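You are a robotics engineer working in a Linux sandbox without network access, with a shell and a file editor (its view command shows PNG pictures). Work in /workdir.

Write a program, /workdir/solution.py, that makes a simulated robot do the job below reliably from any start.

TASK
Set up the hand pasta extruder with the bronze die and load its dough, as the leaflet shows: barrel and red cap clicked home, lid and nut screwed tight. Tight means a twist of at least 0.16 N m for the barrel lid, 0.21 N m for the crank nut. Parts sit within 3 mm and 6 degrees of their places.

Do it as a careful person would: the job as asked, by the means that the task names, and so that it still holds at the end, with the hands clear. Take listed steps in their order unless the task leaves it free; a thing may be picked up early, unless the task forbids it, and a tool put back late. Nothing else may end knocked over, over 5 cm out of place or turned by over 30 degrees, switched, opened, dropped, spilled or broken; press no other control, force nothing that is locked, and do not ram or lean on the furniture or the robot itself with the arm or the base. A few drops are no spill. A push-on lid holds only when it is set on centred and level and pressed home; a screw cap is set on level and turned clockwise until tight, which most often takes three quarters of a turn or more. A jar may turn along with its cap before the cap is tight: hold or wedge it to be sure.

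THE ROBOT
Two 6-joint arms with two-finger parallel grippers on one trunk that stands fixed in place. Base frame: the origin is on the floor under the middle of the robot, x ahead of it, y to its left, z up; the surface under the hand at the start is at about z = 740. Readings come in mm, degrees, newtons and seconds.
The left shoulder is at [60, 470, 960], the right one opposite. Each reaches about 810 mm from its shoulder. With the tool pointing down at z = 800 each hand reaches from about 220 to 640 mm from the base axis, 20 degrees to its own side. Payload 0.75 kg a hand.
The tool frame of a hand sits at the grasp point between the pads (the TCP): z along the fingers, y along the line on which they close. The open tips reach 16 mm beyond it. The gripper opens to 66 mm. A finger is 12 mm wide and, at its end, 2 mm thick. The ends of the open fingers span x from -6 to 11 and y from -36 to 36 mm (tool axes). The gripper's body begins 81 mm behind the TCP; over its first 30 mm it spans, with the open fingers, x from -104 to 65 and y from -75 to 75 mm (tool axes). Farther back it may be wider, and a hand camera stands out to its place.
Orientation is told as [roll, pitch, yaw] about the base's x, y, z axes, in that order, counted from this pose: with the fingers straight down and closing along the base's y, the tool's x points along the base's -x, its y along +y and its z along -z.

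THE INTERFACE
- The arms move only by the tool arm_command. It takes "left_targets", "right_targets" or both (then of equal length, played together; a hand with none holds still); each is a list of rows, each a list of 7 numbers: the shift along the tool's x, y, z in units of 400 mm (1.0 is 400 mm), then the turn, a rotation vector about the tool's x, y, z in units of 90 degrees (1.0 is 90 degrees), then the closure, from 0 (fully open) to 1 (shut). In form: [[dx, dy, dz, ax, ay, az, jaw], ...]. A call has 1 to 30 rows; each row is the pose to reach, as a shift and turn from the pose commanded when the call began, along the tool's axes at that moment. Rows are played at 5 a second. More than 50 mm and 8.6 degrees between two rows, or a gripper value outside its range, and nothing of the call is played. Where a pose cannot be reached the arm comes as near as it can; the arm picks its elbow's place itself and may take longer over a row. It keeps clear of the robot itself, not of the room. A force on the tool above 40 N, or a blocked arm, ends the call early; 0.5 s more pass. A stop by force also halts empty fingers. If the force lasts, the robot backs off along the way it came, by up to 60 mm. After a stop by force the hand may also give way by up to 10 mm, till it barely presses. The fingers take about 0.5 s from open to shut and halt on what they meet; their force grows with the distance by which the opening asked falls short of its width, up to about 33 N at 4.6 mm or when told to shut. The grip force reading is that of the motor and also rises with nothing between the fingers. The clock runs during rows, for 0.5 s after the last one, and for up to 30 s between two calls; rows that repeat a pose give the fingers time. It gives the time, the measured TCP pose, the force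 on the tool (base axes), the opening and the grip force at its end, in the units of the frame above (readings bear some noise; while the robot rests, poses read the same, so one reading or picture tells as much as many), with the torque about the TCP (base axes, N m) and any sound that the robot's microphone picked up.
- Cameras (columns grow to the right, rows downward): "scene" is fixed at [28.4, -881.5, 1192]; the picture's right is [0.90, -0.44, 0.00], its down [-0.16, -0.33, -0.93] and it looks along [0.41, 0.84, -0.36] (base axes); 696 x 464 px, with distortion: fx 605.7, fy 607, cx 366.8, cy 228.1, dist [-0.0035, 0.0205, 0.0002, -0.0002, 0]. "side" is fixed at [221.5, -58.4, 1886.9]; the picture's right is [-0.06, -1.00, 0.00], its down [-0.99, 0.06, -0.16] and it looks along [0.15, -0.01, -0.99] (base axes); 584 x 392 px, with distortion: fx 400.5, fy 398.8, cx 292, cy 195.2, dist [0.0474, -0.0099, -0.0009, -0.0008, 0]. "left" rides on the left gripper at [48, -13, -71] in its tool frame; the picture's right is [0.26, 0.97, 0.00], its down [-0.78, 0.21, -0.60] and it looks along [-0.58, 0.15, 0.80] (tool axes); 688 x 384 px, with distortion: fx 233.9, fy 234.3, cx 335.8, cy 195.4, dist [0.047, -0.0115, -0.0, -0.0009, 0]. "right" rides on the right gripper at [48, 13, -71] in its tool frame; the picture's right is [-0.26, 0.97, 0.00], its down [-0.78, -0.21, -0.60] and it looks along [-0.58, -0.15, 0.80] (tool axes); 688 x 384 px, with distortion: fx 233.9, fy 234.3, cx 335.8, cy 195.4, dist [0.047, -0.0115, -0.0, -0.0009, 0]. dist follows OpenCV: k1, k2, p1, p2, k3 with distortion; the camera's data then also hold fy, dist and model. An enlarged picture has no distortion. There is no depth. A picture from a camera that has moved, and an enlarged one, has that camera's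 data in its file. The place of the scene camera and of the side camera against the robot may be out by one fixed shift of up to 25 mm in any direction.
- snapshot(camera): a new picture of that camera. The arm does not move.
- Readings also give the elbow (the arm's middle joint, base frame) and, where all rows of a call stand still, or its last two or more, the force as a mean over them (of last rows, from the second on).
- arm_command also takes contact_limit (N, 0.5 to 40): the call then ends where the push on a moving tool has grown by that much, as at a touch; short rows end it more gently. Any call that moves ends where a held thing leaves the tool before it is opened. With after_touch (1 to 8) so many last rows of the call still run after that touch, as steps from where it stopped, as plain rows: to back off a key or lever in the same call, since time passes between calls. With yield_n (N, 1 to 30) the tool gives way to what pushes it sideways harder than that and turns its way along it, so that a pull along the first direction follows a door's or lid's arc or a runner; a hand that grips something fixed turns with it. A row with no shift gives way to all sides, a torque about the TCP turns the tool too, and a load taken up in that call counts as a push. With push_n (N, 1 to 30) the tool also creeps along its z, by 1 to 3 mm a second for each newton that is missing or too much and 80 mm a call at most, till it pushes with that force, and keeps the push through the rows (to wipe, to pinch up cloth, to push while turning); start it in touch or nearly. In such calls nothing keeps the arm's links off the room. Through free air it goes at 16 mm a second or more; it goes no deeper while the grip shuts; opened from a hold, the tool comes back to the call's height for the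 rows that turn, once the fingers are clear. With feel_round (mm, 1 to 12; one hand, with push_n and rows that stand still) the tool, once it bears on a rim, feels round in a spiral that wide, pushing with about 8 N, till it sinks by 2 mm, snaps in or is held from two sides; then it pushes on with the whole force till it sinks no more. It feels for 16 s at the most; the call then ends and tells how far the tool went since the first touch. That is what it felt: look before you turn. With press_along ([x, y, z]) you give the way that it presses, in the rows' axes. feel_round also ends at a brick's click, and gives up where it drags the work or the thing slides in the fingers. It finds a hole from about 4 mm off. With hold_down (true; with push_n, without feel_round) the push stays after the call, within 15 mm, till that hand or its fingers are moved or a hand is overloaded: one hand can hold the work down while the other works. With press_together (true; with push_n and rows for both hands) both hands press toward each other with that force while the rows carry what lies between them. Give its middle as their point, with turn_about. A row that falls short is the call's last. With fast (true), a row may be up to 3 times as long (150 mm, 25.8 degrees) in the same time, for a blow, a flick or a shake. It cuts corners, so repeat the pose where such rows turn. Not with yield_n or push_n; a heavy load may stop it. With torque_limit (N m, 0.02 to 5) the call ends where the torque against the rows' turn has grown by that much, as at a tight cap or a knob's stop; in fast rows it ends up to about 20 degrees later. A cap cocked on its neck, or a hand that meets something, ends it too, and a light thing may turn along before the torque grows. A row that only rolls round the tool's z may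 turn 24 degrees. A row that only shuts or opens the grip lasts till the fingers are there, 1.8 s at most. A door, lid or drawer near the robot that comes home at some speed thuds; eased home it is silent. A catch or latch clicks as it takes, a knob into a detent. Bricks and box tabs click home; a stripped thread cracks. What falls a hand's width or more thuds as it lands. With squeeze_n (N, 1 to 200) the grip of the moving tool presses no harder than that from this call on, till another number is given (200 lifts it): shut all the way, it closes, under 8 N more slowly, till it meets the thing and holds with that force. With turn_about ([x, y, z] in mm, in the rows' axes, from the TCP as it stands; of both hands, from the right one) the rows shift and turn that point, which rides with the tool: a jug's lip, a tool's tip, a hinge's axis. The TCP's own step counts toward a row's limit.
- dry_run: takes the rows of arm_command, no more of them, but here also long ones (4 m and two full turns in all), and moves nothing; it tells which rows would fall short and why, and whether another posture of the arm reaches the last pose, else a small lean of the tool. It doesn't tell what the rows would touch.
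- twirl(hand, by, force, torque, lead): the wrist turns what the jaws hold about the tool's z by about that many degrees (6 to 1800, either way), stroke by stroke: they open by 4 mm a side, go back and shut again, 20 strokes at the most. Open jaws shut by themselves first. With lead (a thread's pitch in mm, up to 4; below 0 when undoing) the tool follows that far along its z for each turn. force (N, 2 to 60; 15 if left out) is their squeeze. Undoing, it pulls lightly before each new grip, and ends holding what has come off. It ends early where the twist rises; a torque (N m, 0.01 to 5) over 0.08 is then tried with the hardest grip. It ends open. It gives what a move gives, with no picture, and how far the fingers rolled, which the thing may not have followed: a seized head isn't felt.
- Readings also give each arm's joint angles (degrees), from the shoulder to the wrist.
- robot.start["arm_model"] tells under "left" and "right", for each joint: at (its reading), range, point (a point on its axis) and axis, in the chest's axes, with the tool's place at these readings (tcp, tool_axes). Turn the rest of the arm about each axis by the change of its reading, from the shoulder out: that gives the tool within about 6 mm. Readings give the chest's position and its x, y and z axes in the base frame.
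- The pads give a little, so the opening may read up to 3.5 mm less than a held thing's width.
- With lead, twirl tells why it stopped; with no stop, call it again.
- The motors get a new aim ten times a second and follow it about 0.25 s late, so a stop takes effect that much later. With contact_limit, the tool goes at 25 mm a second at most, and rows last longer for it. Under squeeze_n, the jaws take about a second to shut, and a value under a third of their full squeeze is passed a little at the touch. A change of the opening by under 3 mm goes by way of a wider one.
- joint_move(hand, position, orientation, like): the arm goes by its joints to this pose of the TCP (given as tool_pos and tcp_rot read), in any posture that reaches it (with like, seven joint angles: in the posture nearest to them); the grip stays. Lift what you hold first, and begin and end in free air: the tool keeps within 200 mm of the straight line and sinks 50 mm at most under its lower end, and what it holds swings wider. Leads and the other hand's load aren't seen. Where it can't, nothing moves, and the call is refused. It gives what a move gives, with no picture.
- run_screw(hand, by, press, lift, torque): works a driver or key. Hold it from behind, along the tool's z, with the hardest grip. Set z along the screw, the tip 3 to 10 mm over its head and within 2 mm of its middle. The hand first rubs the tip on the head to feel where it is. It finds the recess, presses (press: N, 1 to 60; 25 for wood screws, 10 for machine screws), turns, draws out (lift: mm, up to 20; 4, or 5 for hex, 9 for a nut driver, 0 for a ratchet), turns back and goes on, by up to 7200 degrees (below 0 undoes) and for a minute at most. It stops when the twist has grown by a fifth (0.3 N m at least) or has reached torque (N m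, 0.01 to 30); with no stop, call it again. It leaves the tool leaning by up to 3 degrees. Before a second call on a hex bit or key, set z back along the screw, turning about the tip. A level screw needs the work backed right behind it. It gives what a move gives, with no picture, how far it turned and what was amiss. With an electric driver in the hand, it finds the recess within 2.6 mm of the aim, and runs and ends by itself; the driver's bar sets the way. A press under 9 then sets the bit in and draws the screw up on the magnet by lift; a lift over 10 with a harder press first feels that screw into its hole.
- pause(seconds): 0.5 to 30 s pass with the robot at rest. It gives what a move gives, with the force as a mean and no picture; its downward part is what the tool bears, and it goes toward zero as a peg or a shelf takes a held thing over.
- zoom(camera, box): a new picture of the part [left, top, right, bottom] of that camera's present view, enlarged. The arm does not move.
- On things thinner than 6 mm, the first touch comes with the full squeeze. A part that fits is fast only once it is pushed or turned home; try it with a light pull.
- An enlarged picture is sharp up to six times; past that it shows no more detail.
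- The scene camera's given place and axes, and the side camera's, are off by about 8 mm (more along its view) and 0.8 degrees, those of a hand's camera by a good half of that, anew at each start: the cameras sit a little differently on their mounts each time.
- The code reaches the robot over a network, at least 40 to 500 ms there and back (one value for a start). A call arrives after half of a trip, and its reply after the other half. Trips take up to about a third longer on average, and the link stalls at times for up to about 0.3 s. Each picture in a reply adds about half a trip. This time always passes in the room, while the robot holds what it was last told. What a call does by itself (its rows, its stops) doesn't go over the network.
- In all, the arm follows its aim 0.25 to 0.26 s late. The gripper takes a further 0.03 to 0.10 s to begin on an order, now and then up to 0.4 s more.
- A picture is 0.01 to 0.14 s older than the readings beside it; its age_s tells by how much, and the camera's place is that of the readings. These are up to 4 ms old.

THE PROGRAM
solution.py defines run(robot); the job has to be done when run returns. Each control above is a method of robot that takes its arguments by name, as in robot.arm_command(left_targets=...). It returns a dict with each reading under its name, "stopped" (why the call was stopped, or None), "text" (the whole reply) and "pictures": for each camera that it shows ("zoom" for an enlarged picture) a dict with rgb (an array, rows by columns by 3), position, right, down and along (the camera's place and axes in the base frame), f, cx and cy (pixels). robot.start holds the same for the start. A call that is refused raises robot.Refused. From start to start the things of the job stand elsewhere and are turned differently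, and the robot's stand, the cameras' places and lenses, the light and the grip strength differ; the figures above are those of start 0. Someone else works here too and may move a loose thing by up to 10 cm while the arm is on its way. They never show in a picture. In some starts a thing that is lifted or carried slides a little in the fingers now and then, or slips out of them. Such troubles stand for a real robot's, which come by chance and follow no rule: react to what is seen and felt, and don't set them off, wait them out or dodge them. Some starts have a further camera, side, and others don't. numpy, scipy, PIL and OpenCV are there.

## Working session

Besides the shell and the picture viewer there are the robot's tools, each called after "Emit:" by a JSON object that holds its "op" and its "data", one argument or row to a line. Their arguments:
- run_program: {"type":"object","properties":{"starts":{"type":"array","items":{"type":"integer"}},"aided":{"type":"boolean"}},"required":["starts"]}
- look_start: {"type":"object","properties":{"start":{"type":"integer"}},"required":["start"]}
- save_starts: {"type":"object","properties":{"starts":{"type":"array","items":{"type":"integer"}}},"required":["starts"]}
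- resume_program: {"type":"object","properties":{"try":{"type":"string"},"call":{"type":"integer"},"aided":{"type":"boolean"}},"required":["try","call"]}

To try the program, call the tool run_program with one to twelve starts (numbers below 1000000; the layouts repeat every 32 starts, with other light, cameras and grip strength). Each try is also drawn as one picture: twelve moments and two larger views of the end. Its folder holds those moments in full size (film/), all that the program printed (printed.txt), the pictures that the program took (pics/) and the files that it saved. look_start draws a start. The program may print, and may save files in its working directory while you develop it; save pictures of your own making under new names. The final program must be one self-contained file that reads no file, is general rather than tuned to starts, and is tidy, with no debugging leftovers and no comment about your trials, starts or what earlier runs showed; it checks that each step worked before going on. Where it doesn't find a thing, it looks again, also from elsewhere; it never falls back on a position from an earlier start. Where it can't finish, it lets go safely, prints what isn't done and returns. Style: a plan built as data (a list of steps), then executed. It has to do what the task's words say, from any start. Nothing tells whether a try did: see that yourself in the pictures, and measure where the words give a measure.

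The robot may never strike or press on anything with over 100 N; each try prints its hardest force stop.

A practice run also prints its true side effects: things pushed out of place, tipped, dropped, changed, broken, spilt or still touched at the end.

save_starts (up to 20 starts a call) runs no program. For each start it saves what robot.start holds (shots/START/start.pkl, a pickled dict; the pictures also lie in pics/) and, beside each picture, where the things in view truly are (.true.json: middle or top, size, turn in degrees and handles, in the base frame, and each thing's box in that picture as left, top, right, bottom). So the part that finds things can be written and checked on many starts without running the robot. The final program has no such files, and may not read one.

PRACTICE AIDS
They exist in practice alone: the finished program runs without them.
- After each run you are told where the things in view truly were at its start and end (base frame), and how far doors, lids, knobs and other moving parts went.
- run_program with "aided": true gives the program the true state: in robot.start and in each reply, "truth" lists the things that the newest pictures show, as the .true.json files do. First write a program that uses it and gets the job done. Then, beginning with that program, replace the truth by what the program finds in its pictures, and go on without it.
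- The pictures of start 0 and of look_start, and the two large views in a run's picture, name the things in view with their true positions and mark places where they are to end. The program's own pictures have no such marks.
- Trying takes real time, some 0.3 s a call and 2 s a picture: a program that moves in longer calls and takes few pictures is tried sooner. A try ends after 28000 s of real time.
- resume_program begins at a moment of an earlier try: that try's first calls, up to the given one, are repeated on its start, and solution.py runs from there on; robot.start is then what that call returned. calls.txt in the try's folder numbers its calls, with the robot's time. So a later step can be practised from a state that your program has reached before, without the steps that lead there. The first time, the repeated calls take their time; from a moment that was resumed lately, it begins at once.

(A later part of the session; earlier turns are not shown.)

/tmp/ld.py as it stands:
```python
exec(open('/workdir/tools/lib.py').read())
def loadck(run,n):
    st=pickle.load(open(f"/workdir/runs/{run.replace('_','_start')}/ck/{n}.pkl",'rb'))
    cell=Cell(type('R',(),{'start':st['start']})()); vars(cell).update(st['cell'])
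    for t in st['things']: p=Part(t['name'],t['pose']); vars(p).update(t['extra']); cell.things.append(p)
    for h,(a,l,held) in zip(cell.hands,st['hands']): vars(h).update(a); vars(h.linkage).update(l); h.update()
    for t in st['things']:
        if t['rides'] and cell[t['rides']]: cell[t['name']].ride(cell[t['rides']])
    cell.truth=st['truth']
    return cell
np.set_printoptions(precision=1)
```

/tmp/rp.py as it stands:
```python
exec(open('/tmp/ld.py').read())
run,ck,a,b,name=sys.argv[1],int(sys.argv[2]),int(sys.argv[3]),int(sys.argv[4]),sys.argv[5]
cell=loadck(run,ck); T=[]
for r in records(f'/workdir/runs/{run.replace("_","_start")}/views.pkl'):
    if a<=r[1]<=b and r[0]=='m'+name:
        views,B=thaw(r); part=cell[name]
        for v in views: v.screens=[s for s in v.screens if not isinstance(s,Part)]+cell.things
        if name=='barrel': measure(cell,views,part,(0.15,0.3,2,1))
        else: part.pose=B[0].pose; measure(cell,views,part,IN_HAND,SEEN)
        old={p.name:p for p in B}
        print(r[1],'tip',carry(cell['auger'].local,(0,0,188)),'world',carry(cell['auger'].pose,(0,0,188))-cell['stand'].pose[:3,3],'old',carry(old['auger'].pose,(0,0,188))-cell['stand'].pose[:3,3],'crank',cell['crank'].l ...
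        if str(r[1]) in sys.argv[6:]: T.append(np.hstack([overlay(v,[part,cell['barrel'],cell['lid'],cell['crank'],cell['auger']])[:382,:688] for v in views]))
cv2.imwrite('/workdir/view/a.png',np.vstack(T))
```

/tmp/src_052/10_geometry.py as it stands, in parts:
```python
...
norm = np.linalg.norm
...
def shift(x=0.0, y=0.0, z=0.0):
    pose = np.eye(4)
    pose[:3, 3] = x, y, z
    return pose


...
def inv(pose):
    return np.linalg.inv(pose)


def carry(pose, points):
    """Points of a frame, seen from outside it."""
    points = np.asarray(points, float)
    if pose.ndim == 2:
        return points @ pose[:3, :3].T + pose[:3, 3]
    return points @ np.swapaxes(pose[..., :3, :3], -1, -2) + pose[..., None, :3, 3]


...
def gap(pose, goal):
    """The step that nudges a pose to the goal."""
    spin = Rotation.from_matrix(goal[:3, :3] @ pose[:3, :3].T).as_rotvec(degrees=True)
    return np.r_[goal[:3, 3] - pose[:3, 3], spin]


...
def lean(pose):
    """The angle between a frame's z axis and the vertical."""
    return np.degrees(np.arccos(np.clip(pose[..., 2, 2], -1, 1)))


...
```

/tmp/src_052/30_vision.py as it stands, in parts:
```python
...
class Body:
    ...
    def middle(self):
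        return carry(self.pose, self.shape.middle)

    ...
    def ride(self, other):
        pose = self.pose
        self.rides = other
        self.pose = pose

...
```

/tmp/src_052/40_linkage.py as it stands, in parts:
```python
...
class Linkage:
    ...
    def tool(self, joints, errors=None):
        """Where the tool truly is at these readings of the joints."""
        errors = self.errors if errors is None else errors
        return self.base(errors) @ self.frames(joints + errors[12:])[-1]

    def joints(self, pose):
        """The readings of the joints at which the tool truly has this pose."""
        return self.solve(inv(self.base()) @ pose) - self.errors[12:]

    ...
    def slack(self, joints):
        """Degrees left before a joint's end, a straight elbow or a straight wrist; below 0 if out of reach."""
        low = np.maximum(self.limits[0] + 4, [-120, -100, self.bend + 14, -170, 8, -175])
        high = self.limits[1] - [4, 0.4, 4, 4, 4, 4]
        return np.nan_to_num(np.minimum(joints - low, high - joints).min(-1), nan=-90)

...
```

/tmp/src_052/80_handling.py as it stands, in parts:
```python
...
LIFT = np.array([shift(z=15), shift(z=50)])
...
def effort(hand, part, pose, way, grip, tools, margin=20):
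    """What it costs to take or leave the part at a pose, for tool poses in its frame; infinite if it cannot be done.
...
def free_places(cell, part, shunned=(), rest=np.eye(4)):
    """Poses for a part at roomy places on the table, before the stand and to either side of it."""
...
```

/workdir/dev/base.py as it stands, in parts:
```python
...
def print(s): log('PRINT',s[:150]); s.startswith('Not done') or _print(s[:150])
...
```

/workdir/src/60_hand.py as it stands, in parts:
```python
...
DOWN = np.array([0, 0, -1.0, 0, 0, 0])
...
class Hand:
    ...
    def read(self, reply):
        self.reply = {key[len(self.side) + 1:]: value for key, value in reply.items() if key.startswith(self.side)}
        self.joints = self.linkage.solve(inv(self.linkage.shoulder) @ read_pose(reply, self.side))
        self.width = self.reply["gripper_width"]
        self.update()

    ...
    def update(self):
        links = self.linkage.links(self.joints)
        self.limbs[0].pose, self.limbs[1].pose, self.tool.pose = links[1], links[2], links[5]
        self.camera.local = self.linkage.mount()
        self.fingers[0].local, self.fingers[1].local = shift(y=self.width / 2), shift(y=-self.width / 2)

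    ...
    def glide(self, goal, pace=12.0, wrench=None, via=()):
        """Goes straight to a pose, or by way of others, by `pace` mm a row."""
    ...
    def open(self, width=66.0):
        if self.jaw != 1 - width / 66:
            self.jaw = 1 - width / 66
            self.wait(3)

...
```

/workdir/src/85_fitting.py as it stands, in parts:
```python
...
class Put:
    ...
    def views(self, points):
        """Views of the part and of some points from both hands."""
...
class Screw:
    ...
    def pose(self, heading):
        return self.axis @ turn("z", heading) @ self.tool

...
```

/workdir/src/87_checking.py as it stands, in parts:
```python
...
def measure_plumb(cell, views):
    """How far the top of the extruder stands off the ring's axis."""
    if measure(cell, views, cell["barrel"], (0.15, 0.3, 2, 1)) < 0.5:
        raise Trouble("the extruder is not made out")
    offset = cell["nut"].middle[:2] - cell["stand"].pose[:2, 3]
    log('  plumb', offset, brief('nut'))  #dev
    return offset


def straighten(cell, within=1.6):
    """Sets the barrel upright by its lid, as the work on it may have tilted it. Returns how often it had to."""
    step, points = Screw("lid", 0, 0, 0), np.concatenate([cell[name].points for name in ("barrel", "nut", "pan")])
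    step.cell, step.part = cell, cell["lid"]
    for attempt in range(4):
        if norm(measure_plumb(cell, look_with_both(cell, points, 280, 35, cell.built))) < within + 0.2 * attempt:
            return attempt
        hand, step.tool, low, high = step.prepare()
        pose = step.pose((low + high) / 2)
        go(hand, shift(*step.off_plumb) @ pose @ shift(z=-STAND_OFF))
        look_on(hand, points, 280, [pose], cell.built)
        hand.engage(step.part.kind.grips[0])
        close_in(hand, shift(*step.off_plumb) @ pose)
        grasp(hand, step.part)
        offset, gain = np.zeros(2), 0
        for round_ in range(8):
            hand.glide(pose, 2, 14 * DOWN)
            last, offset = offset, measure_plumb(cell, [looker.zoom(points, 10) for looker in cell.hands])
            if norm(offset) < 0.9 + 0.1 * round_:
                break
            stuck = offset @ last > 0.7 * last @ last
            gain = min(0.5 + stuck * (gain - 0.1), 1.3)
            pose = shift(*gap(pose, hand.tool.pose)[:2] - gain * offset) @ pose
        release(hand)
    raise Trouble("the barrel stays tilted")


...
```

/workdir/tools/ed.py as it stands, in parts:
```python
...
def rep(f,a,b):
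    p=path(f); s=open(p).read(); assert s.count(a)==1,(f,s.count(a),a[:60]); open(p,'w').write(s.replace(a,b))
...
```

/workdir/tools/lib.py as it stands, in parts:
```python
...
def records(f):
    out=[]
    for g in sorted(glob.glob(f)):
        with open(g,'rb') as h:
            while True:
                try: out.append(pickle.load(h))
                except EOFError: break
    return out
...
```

View /workdir/view/a.png

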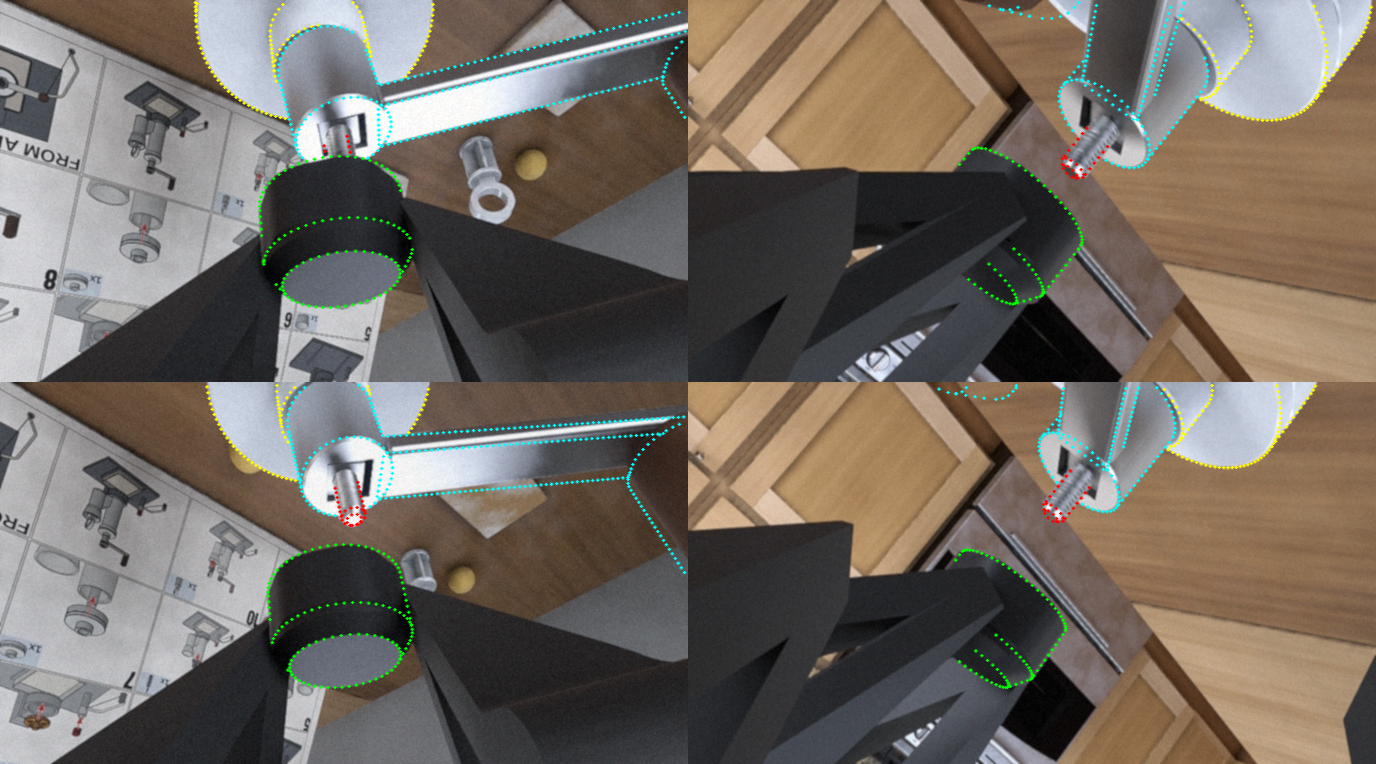

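```bash
cd /workdir; export OMP_NUM_THREADS=1; python3 /tmp/rp.py 052_27 801 805 864 barrel 813 854 | sed 's/  */ /g' | cut -c1-170
```

```text
 measure barrel [-0. -0.2 -0.2 0.4 -0.3 -0.9] sup 0.82 0.81 lean 2.8
805 tip [ -1.5 -0.5 201.7] world [ 1.5 11.3 279.2] old [ 1.7 11.1 279.2] crank [ 0.5 -1. 155.1] 89.43990978991667
 measure barrel [ 0. 0.4 0.1 3.3 -2.2 1. ] sup 0.41 0.47 0.66 0.82 lean 1.9
813 tip [ -1.5 0.8 201.5] world [ -5. -0.1 279.4] old [ -2. 2.8 279. ] crank [ -0.2 0.2 155.2] 90.30733727430055
 measure barrel [ 0. -0. 0.1 0.7 -0.5 -0.3] sup 0.83 0.82 lean 2.6
816 tip [ -1.7 0.7 201.6] world [ -6.9 -2.3 279.5] old [ -2.8 2.5 279.2] crank [ -0.1 0.1 155. ] 89.66827988314584
 measure barrel [ 0. -0. 0.2 0.5 0.2 -0. ] sup 0.81 0.82 lean 2.7
819 tip [ -1.6 0.6 201.7] world [ -6.3 -4.1 279.7] old [ -2.5 3.1 279.6] crank [ -0.1 0.1 155. ] 89.74773288555802
 measure barrel [ 0. -0. 0.2 1. -0.4 -0.1] sup 0.85 0.86 lean 3.7
822 tip [ -1.7 0.5 201.7] world [ -7.7 -7.5 279.8] old [ -1.8 1.2 280.1] crank [ 0.1 0.1 155.1] 89.49473168181198
 measure barrel [ 0. -0. 0.3 0.3 -0.4 -0.2] sup 0.85 0.82 lean 4.2
825 tip [ -1.6 0.4 201.7] world [ -9.3 -8.5 280. ] old [ -2.8 1.1 280.1] crank [ 0.2 0.1 155.1] 89.13585272245939
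 measure barrel [-0. 0. -0.1 -0.2 0.3 0. ] sup 0.83 0.85 lean 3.8
828 tip [ -1.4 0.2 201.6] world [ -8.6 -8.1 279.9] old [ -2.4 1. 280.2] crank [ 0.2 0.4 155.1] 89.21304277064203
 measure barrel [ 0. 0. -0.3 -0.7 0.6 0.1] sup 0.83 0.82 lean 2.9
831 tip [ -1.6 0.3 201.5] world [ -6.2 -5.4 279.6] old [ -1.4 1.8 279.9] crank [ -0. 0.1 155.1] 89.57611392452966
 measure barrel [-0. 0. 0.2 0.8 -0.5 0.1] sup 0.80 0.80 lean 3.8
834 tip [ -1.6 0.2 201.6] world [ -8.1 -8.1 279.8] old [ -1.5 1.9 279.8] crank [ 0.1 0.2 155.2] 89.44337522590718
 measure barrel [ 0. -0.1 -0.2 -0.1 0.1 -0.3] sup 0.87 0.87 lean 3.7 wire arm
840 tip [ -1.4 -0. 201.8] world [ -7.9 -8.2 279.8] old [ -0.1 4. 279.3] crank [ 0.1 0. 154.7] 90.38900507549994
 measure barrel [-0.2 0.1 -0.8 -2.2 1.5 0.6] sup 0.51 0.74 0.77 lean 1.0
848 tip [ -0.8 0.9 201.2] world [ -1.8 -1. 278.7] old [ 1.3 4.6 278.7] crank [ -0.3 -0. 154.9] 93.23457324472
 measure barrel [ 0.1 -0.1 0.5 1.2 -1.2 -0.3] sup 0.70 0.81 lean 2.7
851 tip [ -2.1 0.6 201.3] world [ -5.9 -3.9 279.1] old [ 1. 4.2 278.9] crank [ -0.3 0. 155. ] 92.01083823389743
 measure barrel [ 0.1 0.2 1.4 1.6 -1.5 -0. ] sup 0.61 0.69 0.82 lean 4.9
854 tip [ -1.3 0.1 201.2] world [-11.8 -9.9 279.9] old [ 2.7 3.9 281.6] crank [ -0.1 0.2 155.4] 91.24471598728641
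 measure barrel [ 0.1 0. 1.4 2.3 -2.3 -0.1] sup 0.47 0.47 0.82 lean 8.1
857 tip [ -4.9 4.7 201.1] world [-15. -14.4 280.8] old [ 1.4 4.4 282.5] crank [ -0.3 2.1 155.6] 94.85781031338708
 measure barrel [ 0.3 0.3 2.3 2.7 -2.5 -0.4] sup 0.41 0.51 0.68 0.80 lean 11.8 crank
860 tip [ -0.7 0.2 201.2] world [-28. -27.3 280.2] old [ 2.3 2.7 282.6] crank [ -0.3 2.1 155.6] 92.03750607610951
 measure barrel [-0. 0. 1.2 2.3 -1.8 -0.5] sup 0.38 0.60 0.80 lean 14.7
863 tip [ -1.3 -0.7 200.9] world [-35.4 -34. 278.8] old [ 2.8 5.2 283. ] crank [ 0.8 2.2 155.8] 93.11458038618622
```

View /workdir/view/a.png

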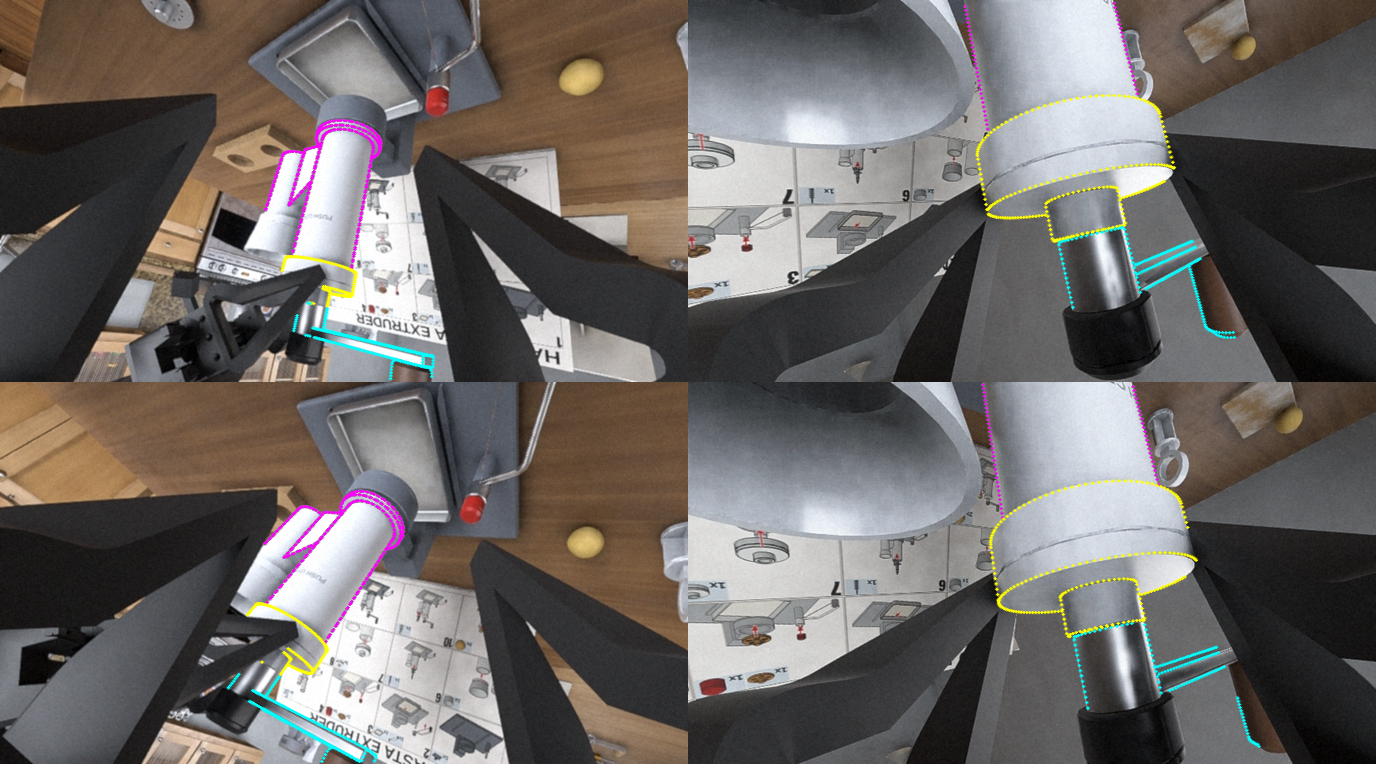

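```bash
cd /workdir; export OMP_NUM_THREADS=1; cat > /tmp/e.py <<'E'
exec(open('tools/ed.py').read())
rep(87,'''offset = cell["nut"].middle[:2] - cell["stand"].pose[:2, 3]''','''offset = (cell["nut"].middle + cell["lid"].middle)[:2] / 2 - cell["stand"].pose[:2, 3]''')
rep(87,'''        offset, gain = np.zeros(2), 0
''','''        aim, offset, gain = np.zeros(2), np.zeros(2), 0
''')
rep(87,'''hand.glide(pose, 2, 14 * DOWN)''','''hand.glide(shift(*aim) @ pose, 2, 14 * DOWN)''')
rep(87,'''pose = shift(*gap(pose, hand.tool.pose)[:2] - gain * offset) @ pose''','''aim = np.clip(gap(pose, hand.tool.pose)[:2] - gain * offset, -10, 10)''')
E
python3 /tmp/e.py
cat > /tmp/a.py <<'E'
exec(open('/tmp/ld.py').read())
cell=loadck('052_26',300)
M=records('/workdir/runs/052_start26/moves.pkl')
k=[i for i,m in enumerate(M) if m[8]=='barrel'][-1]
idx=[i for i,m in enumerate(M) if m[8]=='barrel' and m[-1]=='pivot']
k=idx[0]+1
for m in M[k-3:k+4]: print(m[0],m[7],m[8],m[-2:])
L,R=cell.hands
L.joints=M[k][7]; L.width=48.8; L.update(); R.joints=[m for m in M[:k] if m[0]=='right'][-1][7]; R.update()
r=[r for r in records('/workdir/runs/052_start26/views.pkl') if r[1]==336][-1]
b=cell['barrel']; b.pose=r[3][0]['pose']; b.ride(L.tool); L.held=b
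b.home=[r for r in records('/workdir/runs/052_start26/views.pkl') if r[1]==320][-1][3][0]['pose']
for g in b.kind.grips: print(g.place,g.width,g.cost,carry(b.local,g.place))
L.grip=min(b.kind.grips,key=lambda g:norm(carry(b.local,g.place)))
print(b.pose, L.tool.pose)
for rest in b.kind.rests:
    P=free_places(cell,b,rest=rest)
    print(lean(rest),len(P),np.array([effort(L,b,p,LIFT,L.grip,inv(b.local)[None])[0] for p in P]).min(), np.array([L.linkage.slack(L.linkage.joints(p@inv(b.local))) for p in P]).max())
E
python3 /tmp/a.py; awk '$1>=333 && $1<=345' runs/052_start26/trace.txt | cut -c1-200; sed -n 1,75p src/50_parts.py; sed -n 93,99p src/50_parts.py
```

```text
left [ -18.3   21.5  142.1 -103.2   59.1  -16.7] barrel ('glide', 'bring')
left [ -18.4   25.4  141.5 -105.3   60.5  -12.6] barrel ('glide', 'bring')
left [ -60.2   42.7   84.    20.3   98.1 -156.3] barrel ('swing', 'pivot')
left [ -60.2   37.5   83.    20.6  103.9 -153.8] barrel ('glide', 'bring')
left [-32.4  51.6  49.2  -6.8  77.5  66.9] barrel ('go', 'take')
left [-29.6  22.5  65.9  -0.9  90.    1.2] barrel ('go', 'look_at')
left [-20.8  18.2  74.   -3.3  72.9 113. ] barrel ('go', 'look_at')
[  0.   0. 130.] 50 0 [-35.4  -1.4 -14.7]
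[ 0.  0. 88.] 50 1.5 [-3.5 -0.  12.6]
[  0.   0. 140.] 50 6 [-43.   -1.7 -21.2]
[64.  0. 97.] 41.6 5 [  3.8 -61.3  -6.7]
[[  1.    0.3   0.  298.2]
 [ -0.3   1.   -0.  208.8]
 [ -0.    0.    1.  788.8]
 [  0.    0.    0.    1. ]] [[  0.   -1.   -0.  300.6]
 [ -0.6  -0.    0.8 195.9]
 [ -0.8  -0.   -0.6 882.1]
 [  0.    0.    0.    1. ]]
0.0 8 inf 37.44301478810388
92.70303010072934 8 inf -20.28208291733064
92.68551086393275 8 inf 36.14094809262674
333 arm_command ['l22'] l 49.5 1.2N [1.3, -0.8, -2.3] r 59.5 0.1N [-0.5, 0.1, -0.9] send<follow<trace<swing<pivot<fetch
334 arm_command ['l5', 'squeeze_n=200'] l 48.8 20.6N [-0.5, 0.9, -0.9] r 59.5 0.2N [0.0, 0.0, 0.3] send<wait<shut<grasp<pivot<fetch
335 arm_command ['l12'] l 48.8 20.8N [1.3, -2.0, -3.4] r 59.5 0.0N [0.1, -0.2, 0.2] send<follow<trace<glide<bring<pivot
338 arm_command ['l8'] l 48.8 20.1N [1.5, -1.8, -2.1] r 59.5 0.0N [-0.1, -0.5, 0.5] send<wait<let_go<free_hands<carry_out<run
339 arm_command ['l8'] l 48.8 21.1N [0.7, -1.9, -3.2] r 59.5 0.1N [-0.6, 0.2, 0.0] send<wait<let_go<free_hands<carry_out<run
340 arm_command ['l8'] l 48.8 19.9N [0.8, -1.5, -3.7] r 59.5 0.0N [0.1, -0.5, 0.0] send<wait<let_go<free_hands<carry_out<run
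342 arm_command ['l8'] l 48.8 20.9N [2.0, -1.1, -3.0] r 59.5 0.1N [-0.7, 0.0, 0.8] send<wait<let_go<free_hands<carry_out<run
343 arm_command ['l8'] l 48.8 20.8N [0.1, -1.1, -2.5] r 59.5 0.1N [0.4, 1.0, 0.3] send<wait<let_go<free_hands<carry_out<run
344 arm_command ['l8'] l 48.8 20.7N [0.5, -0.8, -2.5] r 59.5 0.1N [0.3, -0.1, 0.6] send<wait<let_go<free_hands<carry_out<run
345 arm_command ['l30'] l 48.8 20.5N [1.0, 0.5, -3.5] r 59.5 0.1N [-0.2, 0.6, 0.0] send<follow<travel<go<take<fetch
# ---------------------------------------------------------------- the parts

TILTS = np.arange(-150, 151, 5.0)
ALL_ROUND = np.arange(0, 360, 7.5)


class Grip:
    """A place at which a part is held: tool poses in the part's frame, by tilt and heading.

    The fingertips reach `past` mm beyond the place, but stay above the height `low`. The open fingers
    have `play` on either side; with `aside`, one of them stands that much farther off, with `roll`, higher.
    """

    def __init__(self, place, width, headings=ALL_ROUND, past=7, low=-99, squeeze=200, cost=0, play=6, aside=0, roll=0):
        self.place, self.width, self.squeeze, self.cost = np.array(place, float), width, squeeze, cost
        self.opening = min(width + 2 * play + abs(aside), 66.0)
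        self.poses = pointing(place, np.array(headings, float), TILTS[:, None], roll) @ shift(-2, aside / 2, past - 16)
        lowest = carry(self.poses, [(-4, 0, 16), (8, 0, 16)])[..., 2].min(-1)
        self.poses[..., 2, 3] += np.maximum(low - lowest, 0)


class Kind:
    """A sort of thing. `period` is the turn about its axis after which it fits the same; 0 if it is round."""

    def __init__(self, colour, solids, period, *grips):
        self.colour, self.shape, self.period, self.grips = colour, Shape(*solids), period, grips
        cells = self.shape.skin // np.clip(self.shape.radius / 6, 7, 14)
        self.probes = self.shape.skin[np.unique(cells, axis=0, return_index=True)[1]]
        self.centre = self.shape.skin.mean(0)

    def twins(self, pose):
        """All poses that fit like this one."""
        return pose @ turn("z", np.arange(0, 360, self.period or 5))

    def rests(self):
        """The poses in which it stays on a level surface, found by letting it topple; upright comes first."""
        corners = self.shape.skin[ConvexHull(self.shape.skin).vertices] - self.centre
        random, poses = np.random.default_rng(0), [np.eye(4)]
        for down in ((0, -1, 0), (0, 1, 0), (-1, 0, 0), (1, 0, 0), (0.6, 0, 1), (0.02, 0, 1))[0 if self.period else 3:]:
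            for size in np.geomspace(0.04, 0.002, 300):
                tries = unit(np.r_[[down], down + size * random.normal(size=(30, 3))])
                down = tries[(tries @ corners.T).max(1).argmin()]
            if all(-down @ pose[2, :3] < 0.95 for pose in poses):
                poses.append(self.lowered(aligning(down, -UP)))
        return poses

    def lowered(self, pose):
        return shift(z=-carry(pose, self.shape.skin)[:, 2].min()) @ pose

    def centred(self, pose):
        return shift(*-carry(pose, self.shape.middle)[:2]) @ pose


def peg(r, low, high, bevel, at=np.eye(4)):
    return Lathe([(0, low), (r, low), (r, high - bevel), (r - bevel, high), (0, high)], at)


def tube(inner, outer, low, high, at=np.eye(4)):
    return Lathe([(inner, low), (outer, low), (outer, high), (inner, high)], at)


RAILS = 14.6    # the height at which the pan slides in
POST = shift(0, 87.9)
HOPPER = shift(64)
HANDLE = shift(85.8)
DIE = Lathe([(0, 0), (23.8, 0), (24.4, 0.6), (24.4, 7.4), (6.4, 7.8), (6.4, 20.7), (5.3, 21.8), (0, 21.8)])
BOW = [(6.6, 0, 2.1), (24.2, -30, 2.1), (103.7, -30, 2.1), (131, 0, 2.1)]

KINDS = {
    "stand": Kind("slate", [
        rounded_box((-80, 100), (-100, 112), (2.7, 14.6), 4.5),
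        rounded_box((58, 91.6), (-19.9, 19.9), (9, 91.1), 3.9),
        Lathe([(20.6, 65.7), (33.9, 65.7), (33.9, 91), (26.7, 91), (25.5, 90.4), (25.5, 69.4), (20.6, 69.4)]),
        box((29, 60), (-14.9, 14.9), (69.9, 88.6)),
    "barrel": Kind("pale", [
        Lathe([(20.2, 0), (24, 0), (24.9, 0.9), (24.9, 15.2), (31.1, 15.2), (31.1, 20.3), (25, 20.3), (25, 150),
               (20.2, 150)]),
        Lathe([(0, 27), (20.8, 27), (20.8, 105), (17.3, 105), (17.3, 30), (0, 30)], HOPPER),
        Hull([(x, y, z) for y in (-12.3, 12.3) for x, z in ((22, 22.8), (47, 22.8), (22, 60.6), (47, 86.2))])], 360,
        Grip((0, 0, 130), 50, past=10, play=8), Grip((0, 0, 88), 50, past=9, play=5, cost=1.5),
        Grip((0, 0, 140), 50, past=9, play=5, cost=6), Grip((64, 0, 97), 41.6, past=8, play=4, cost=5)),
```

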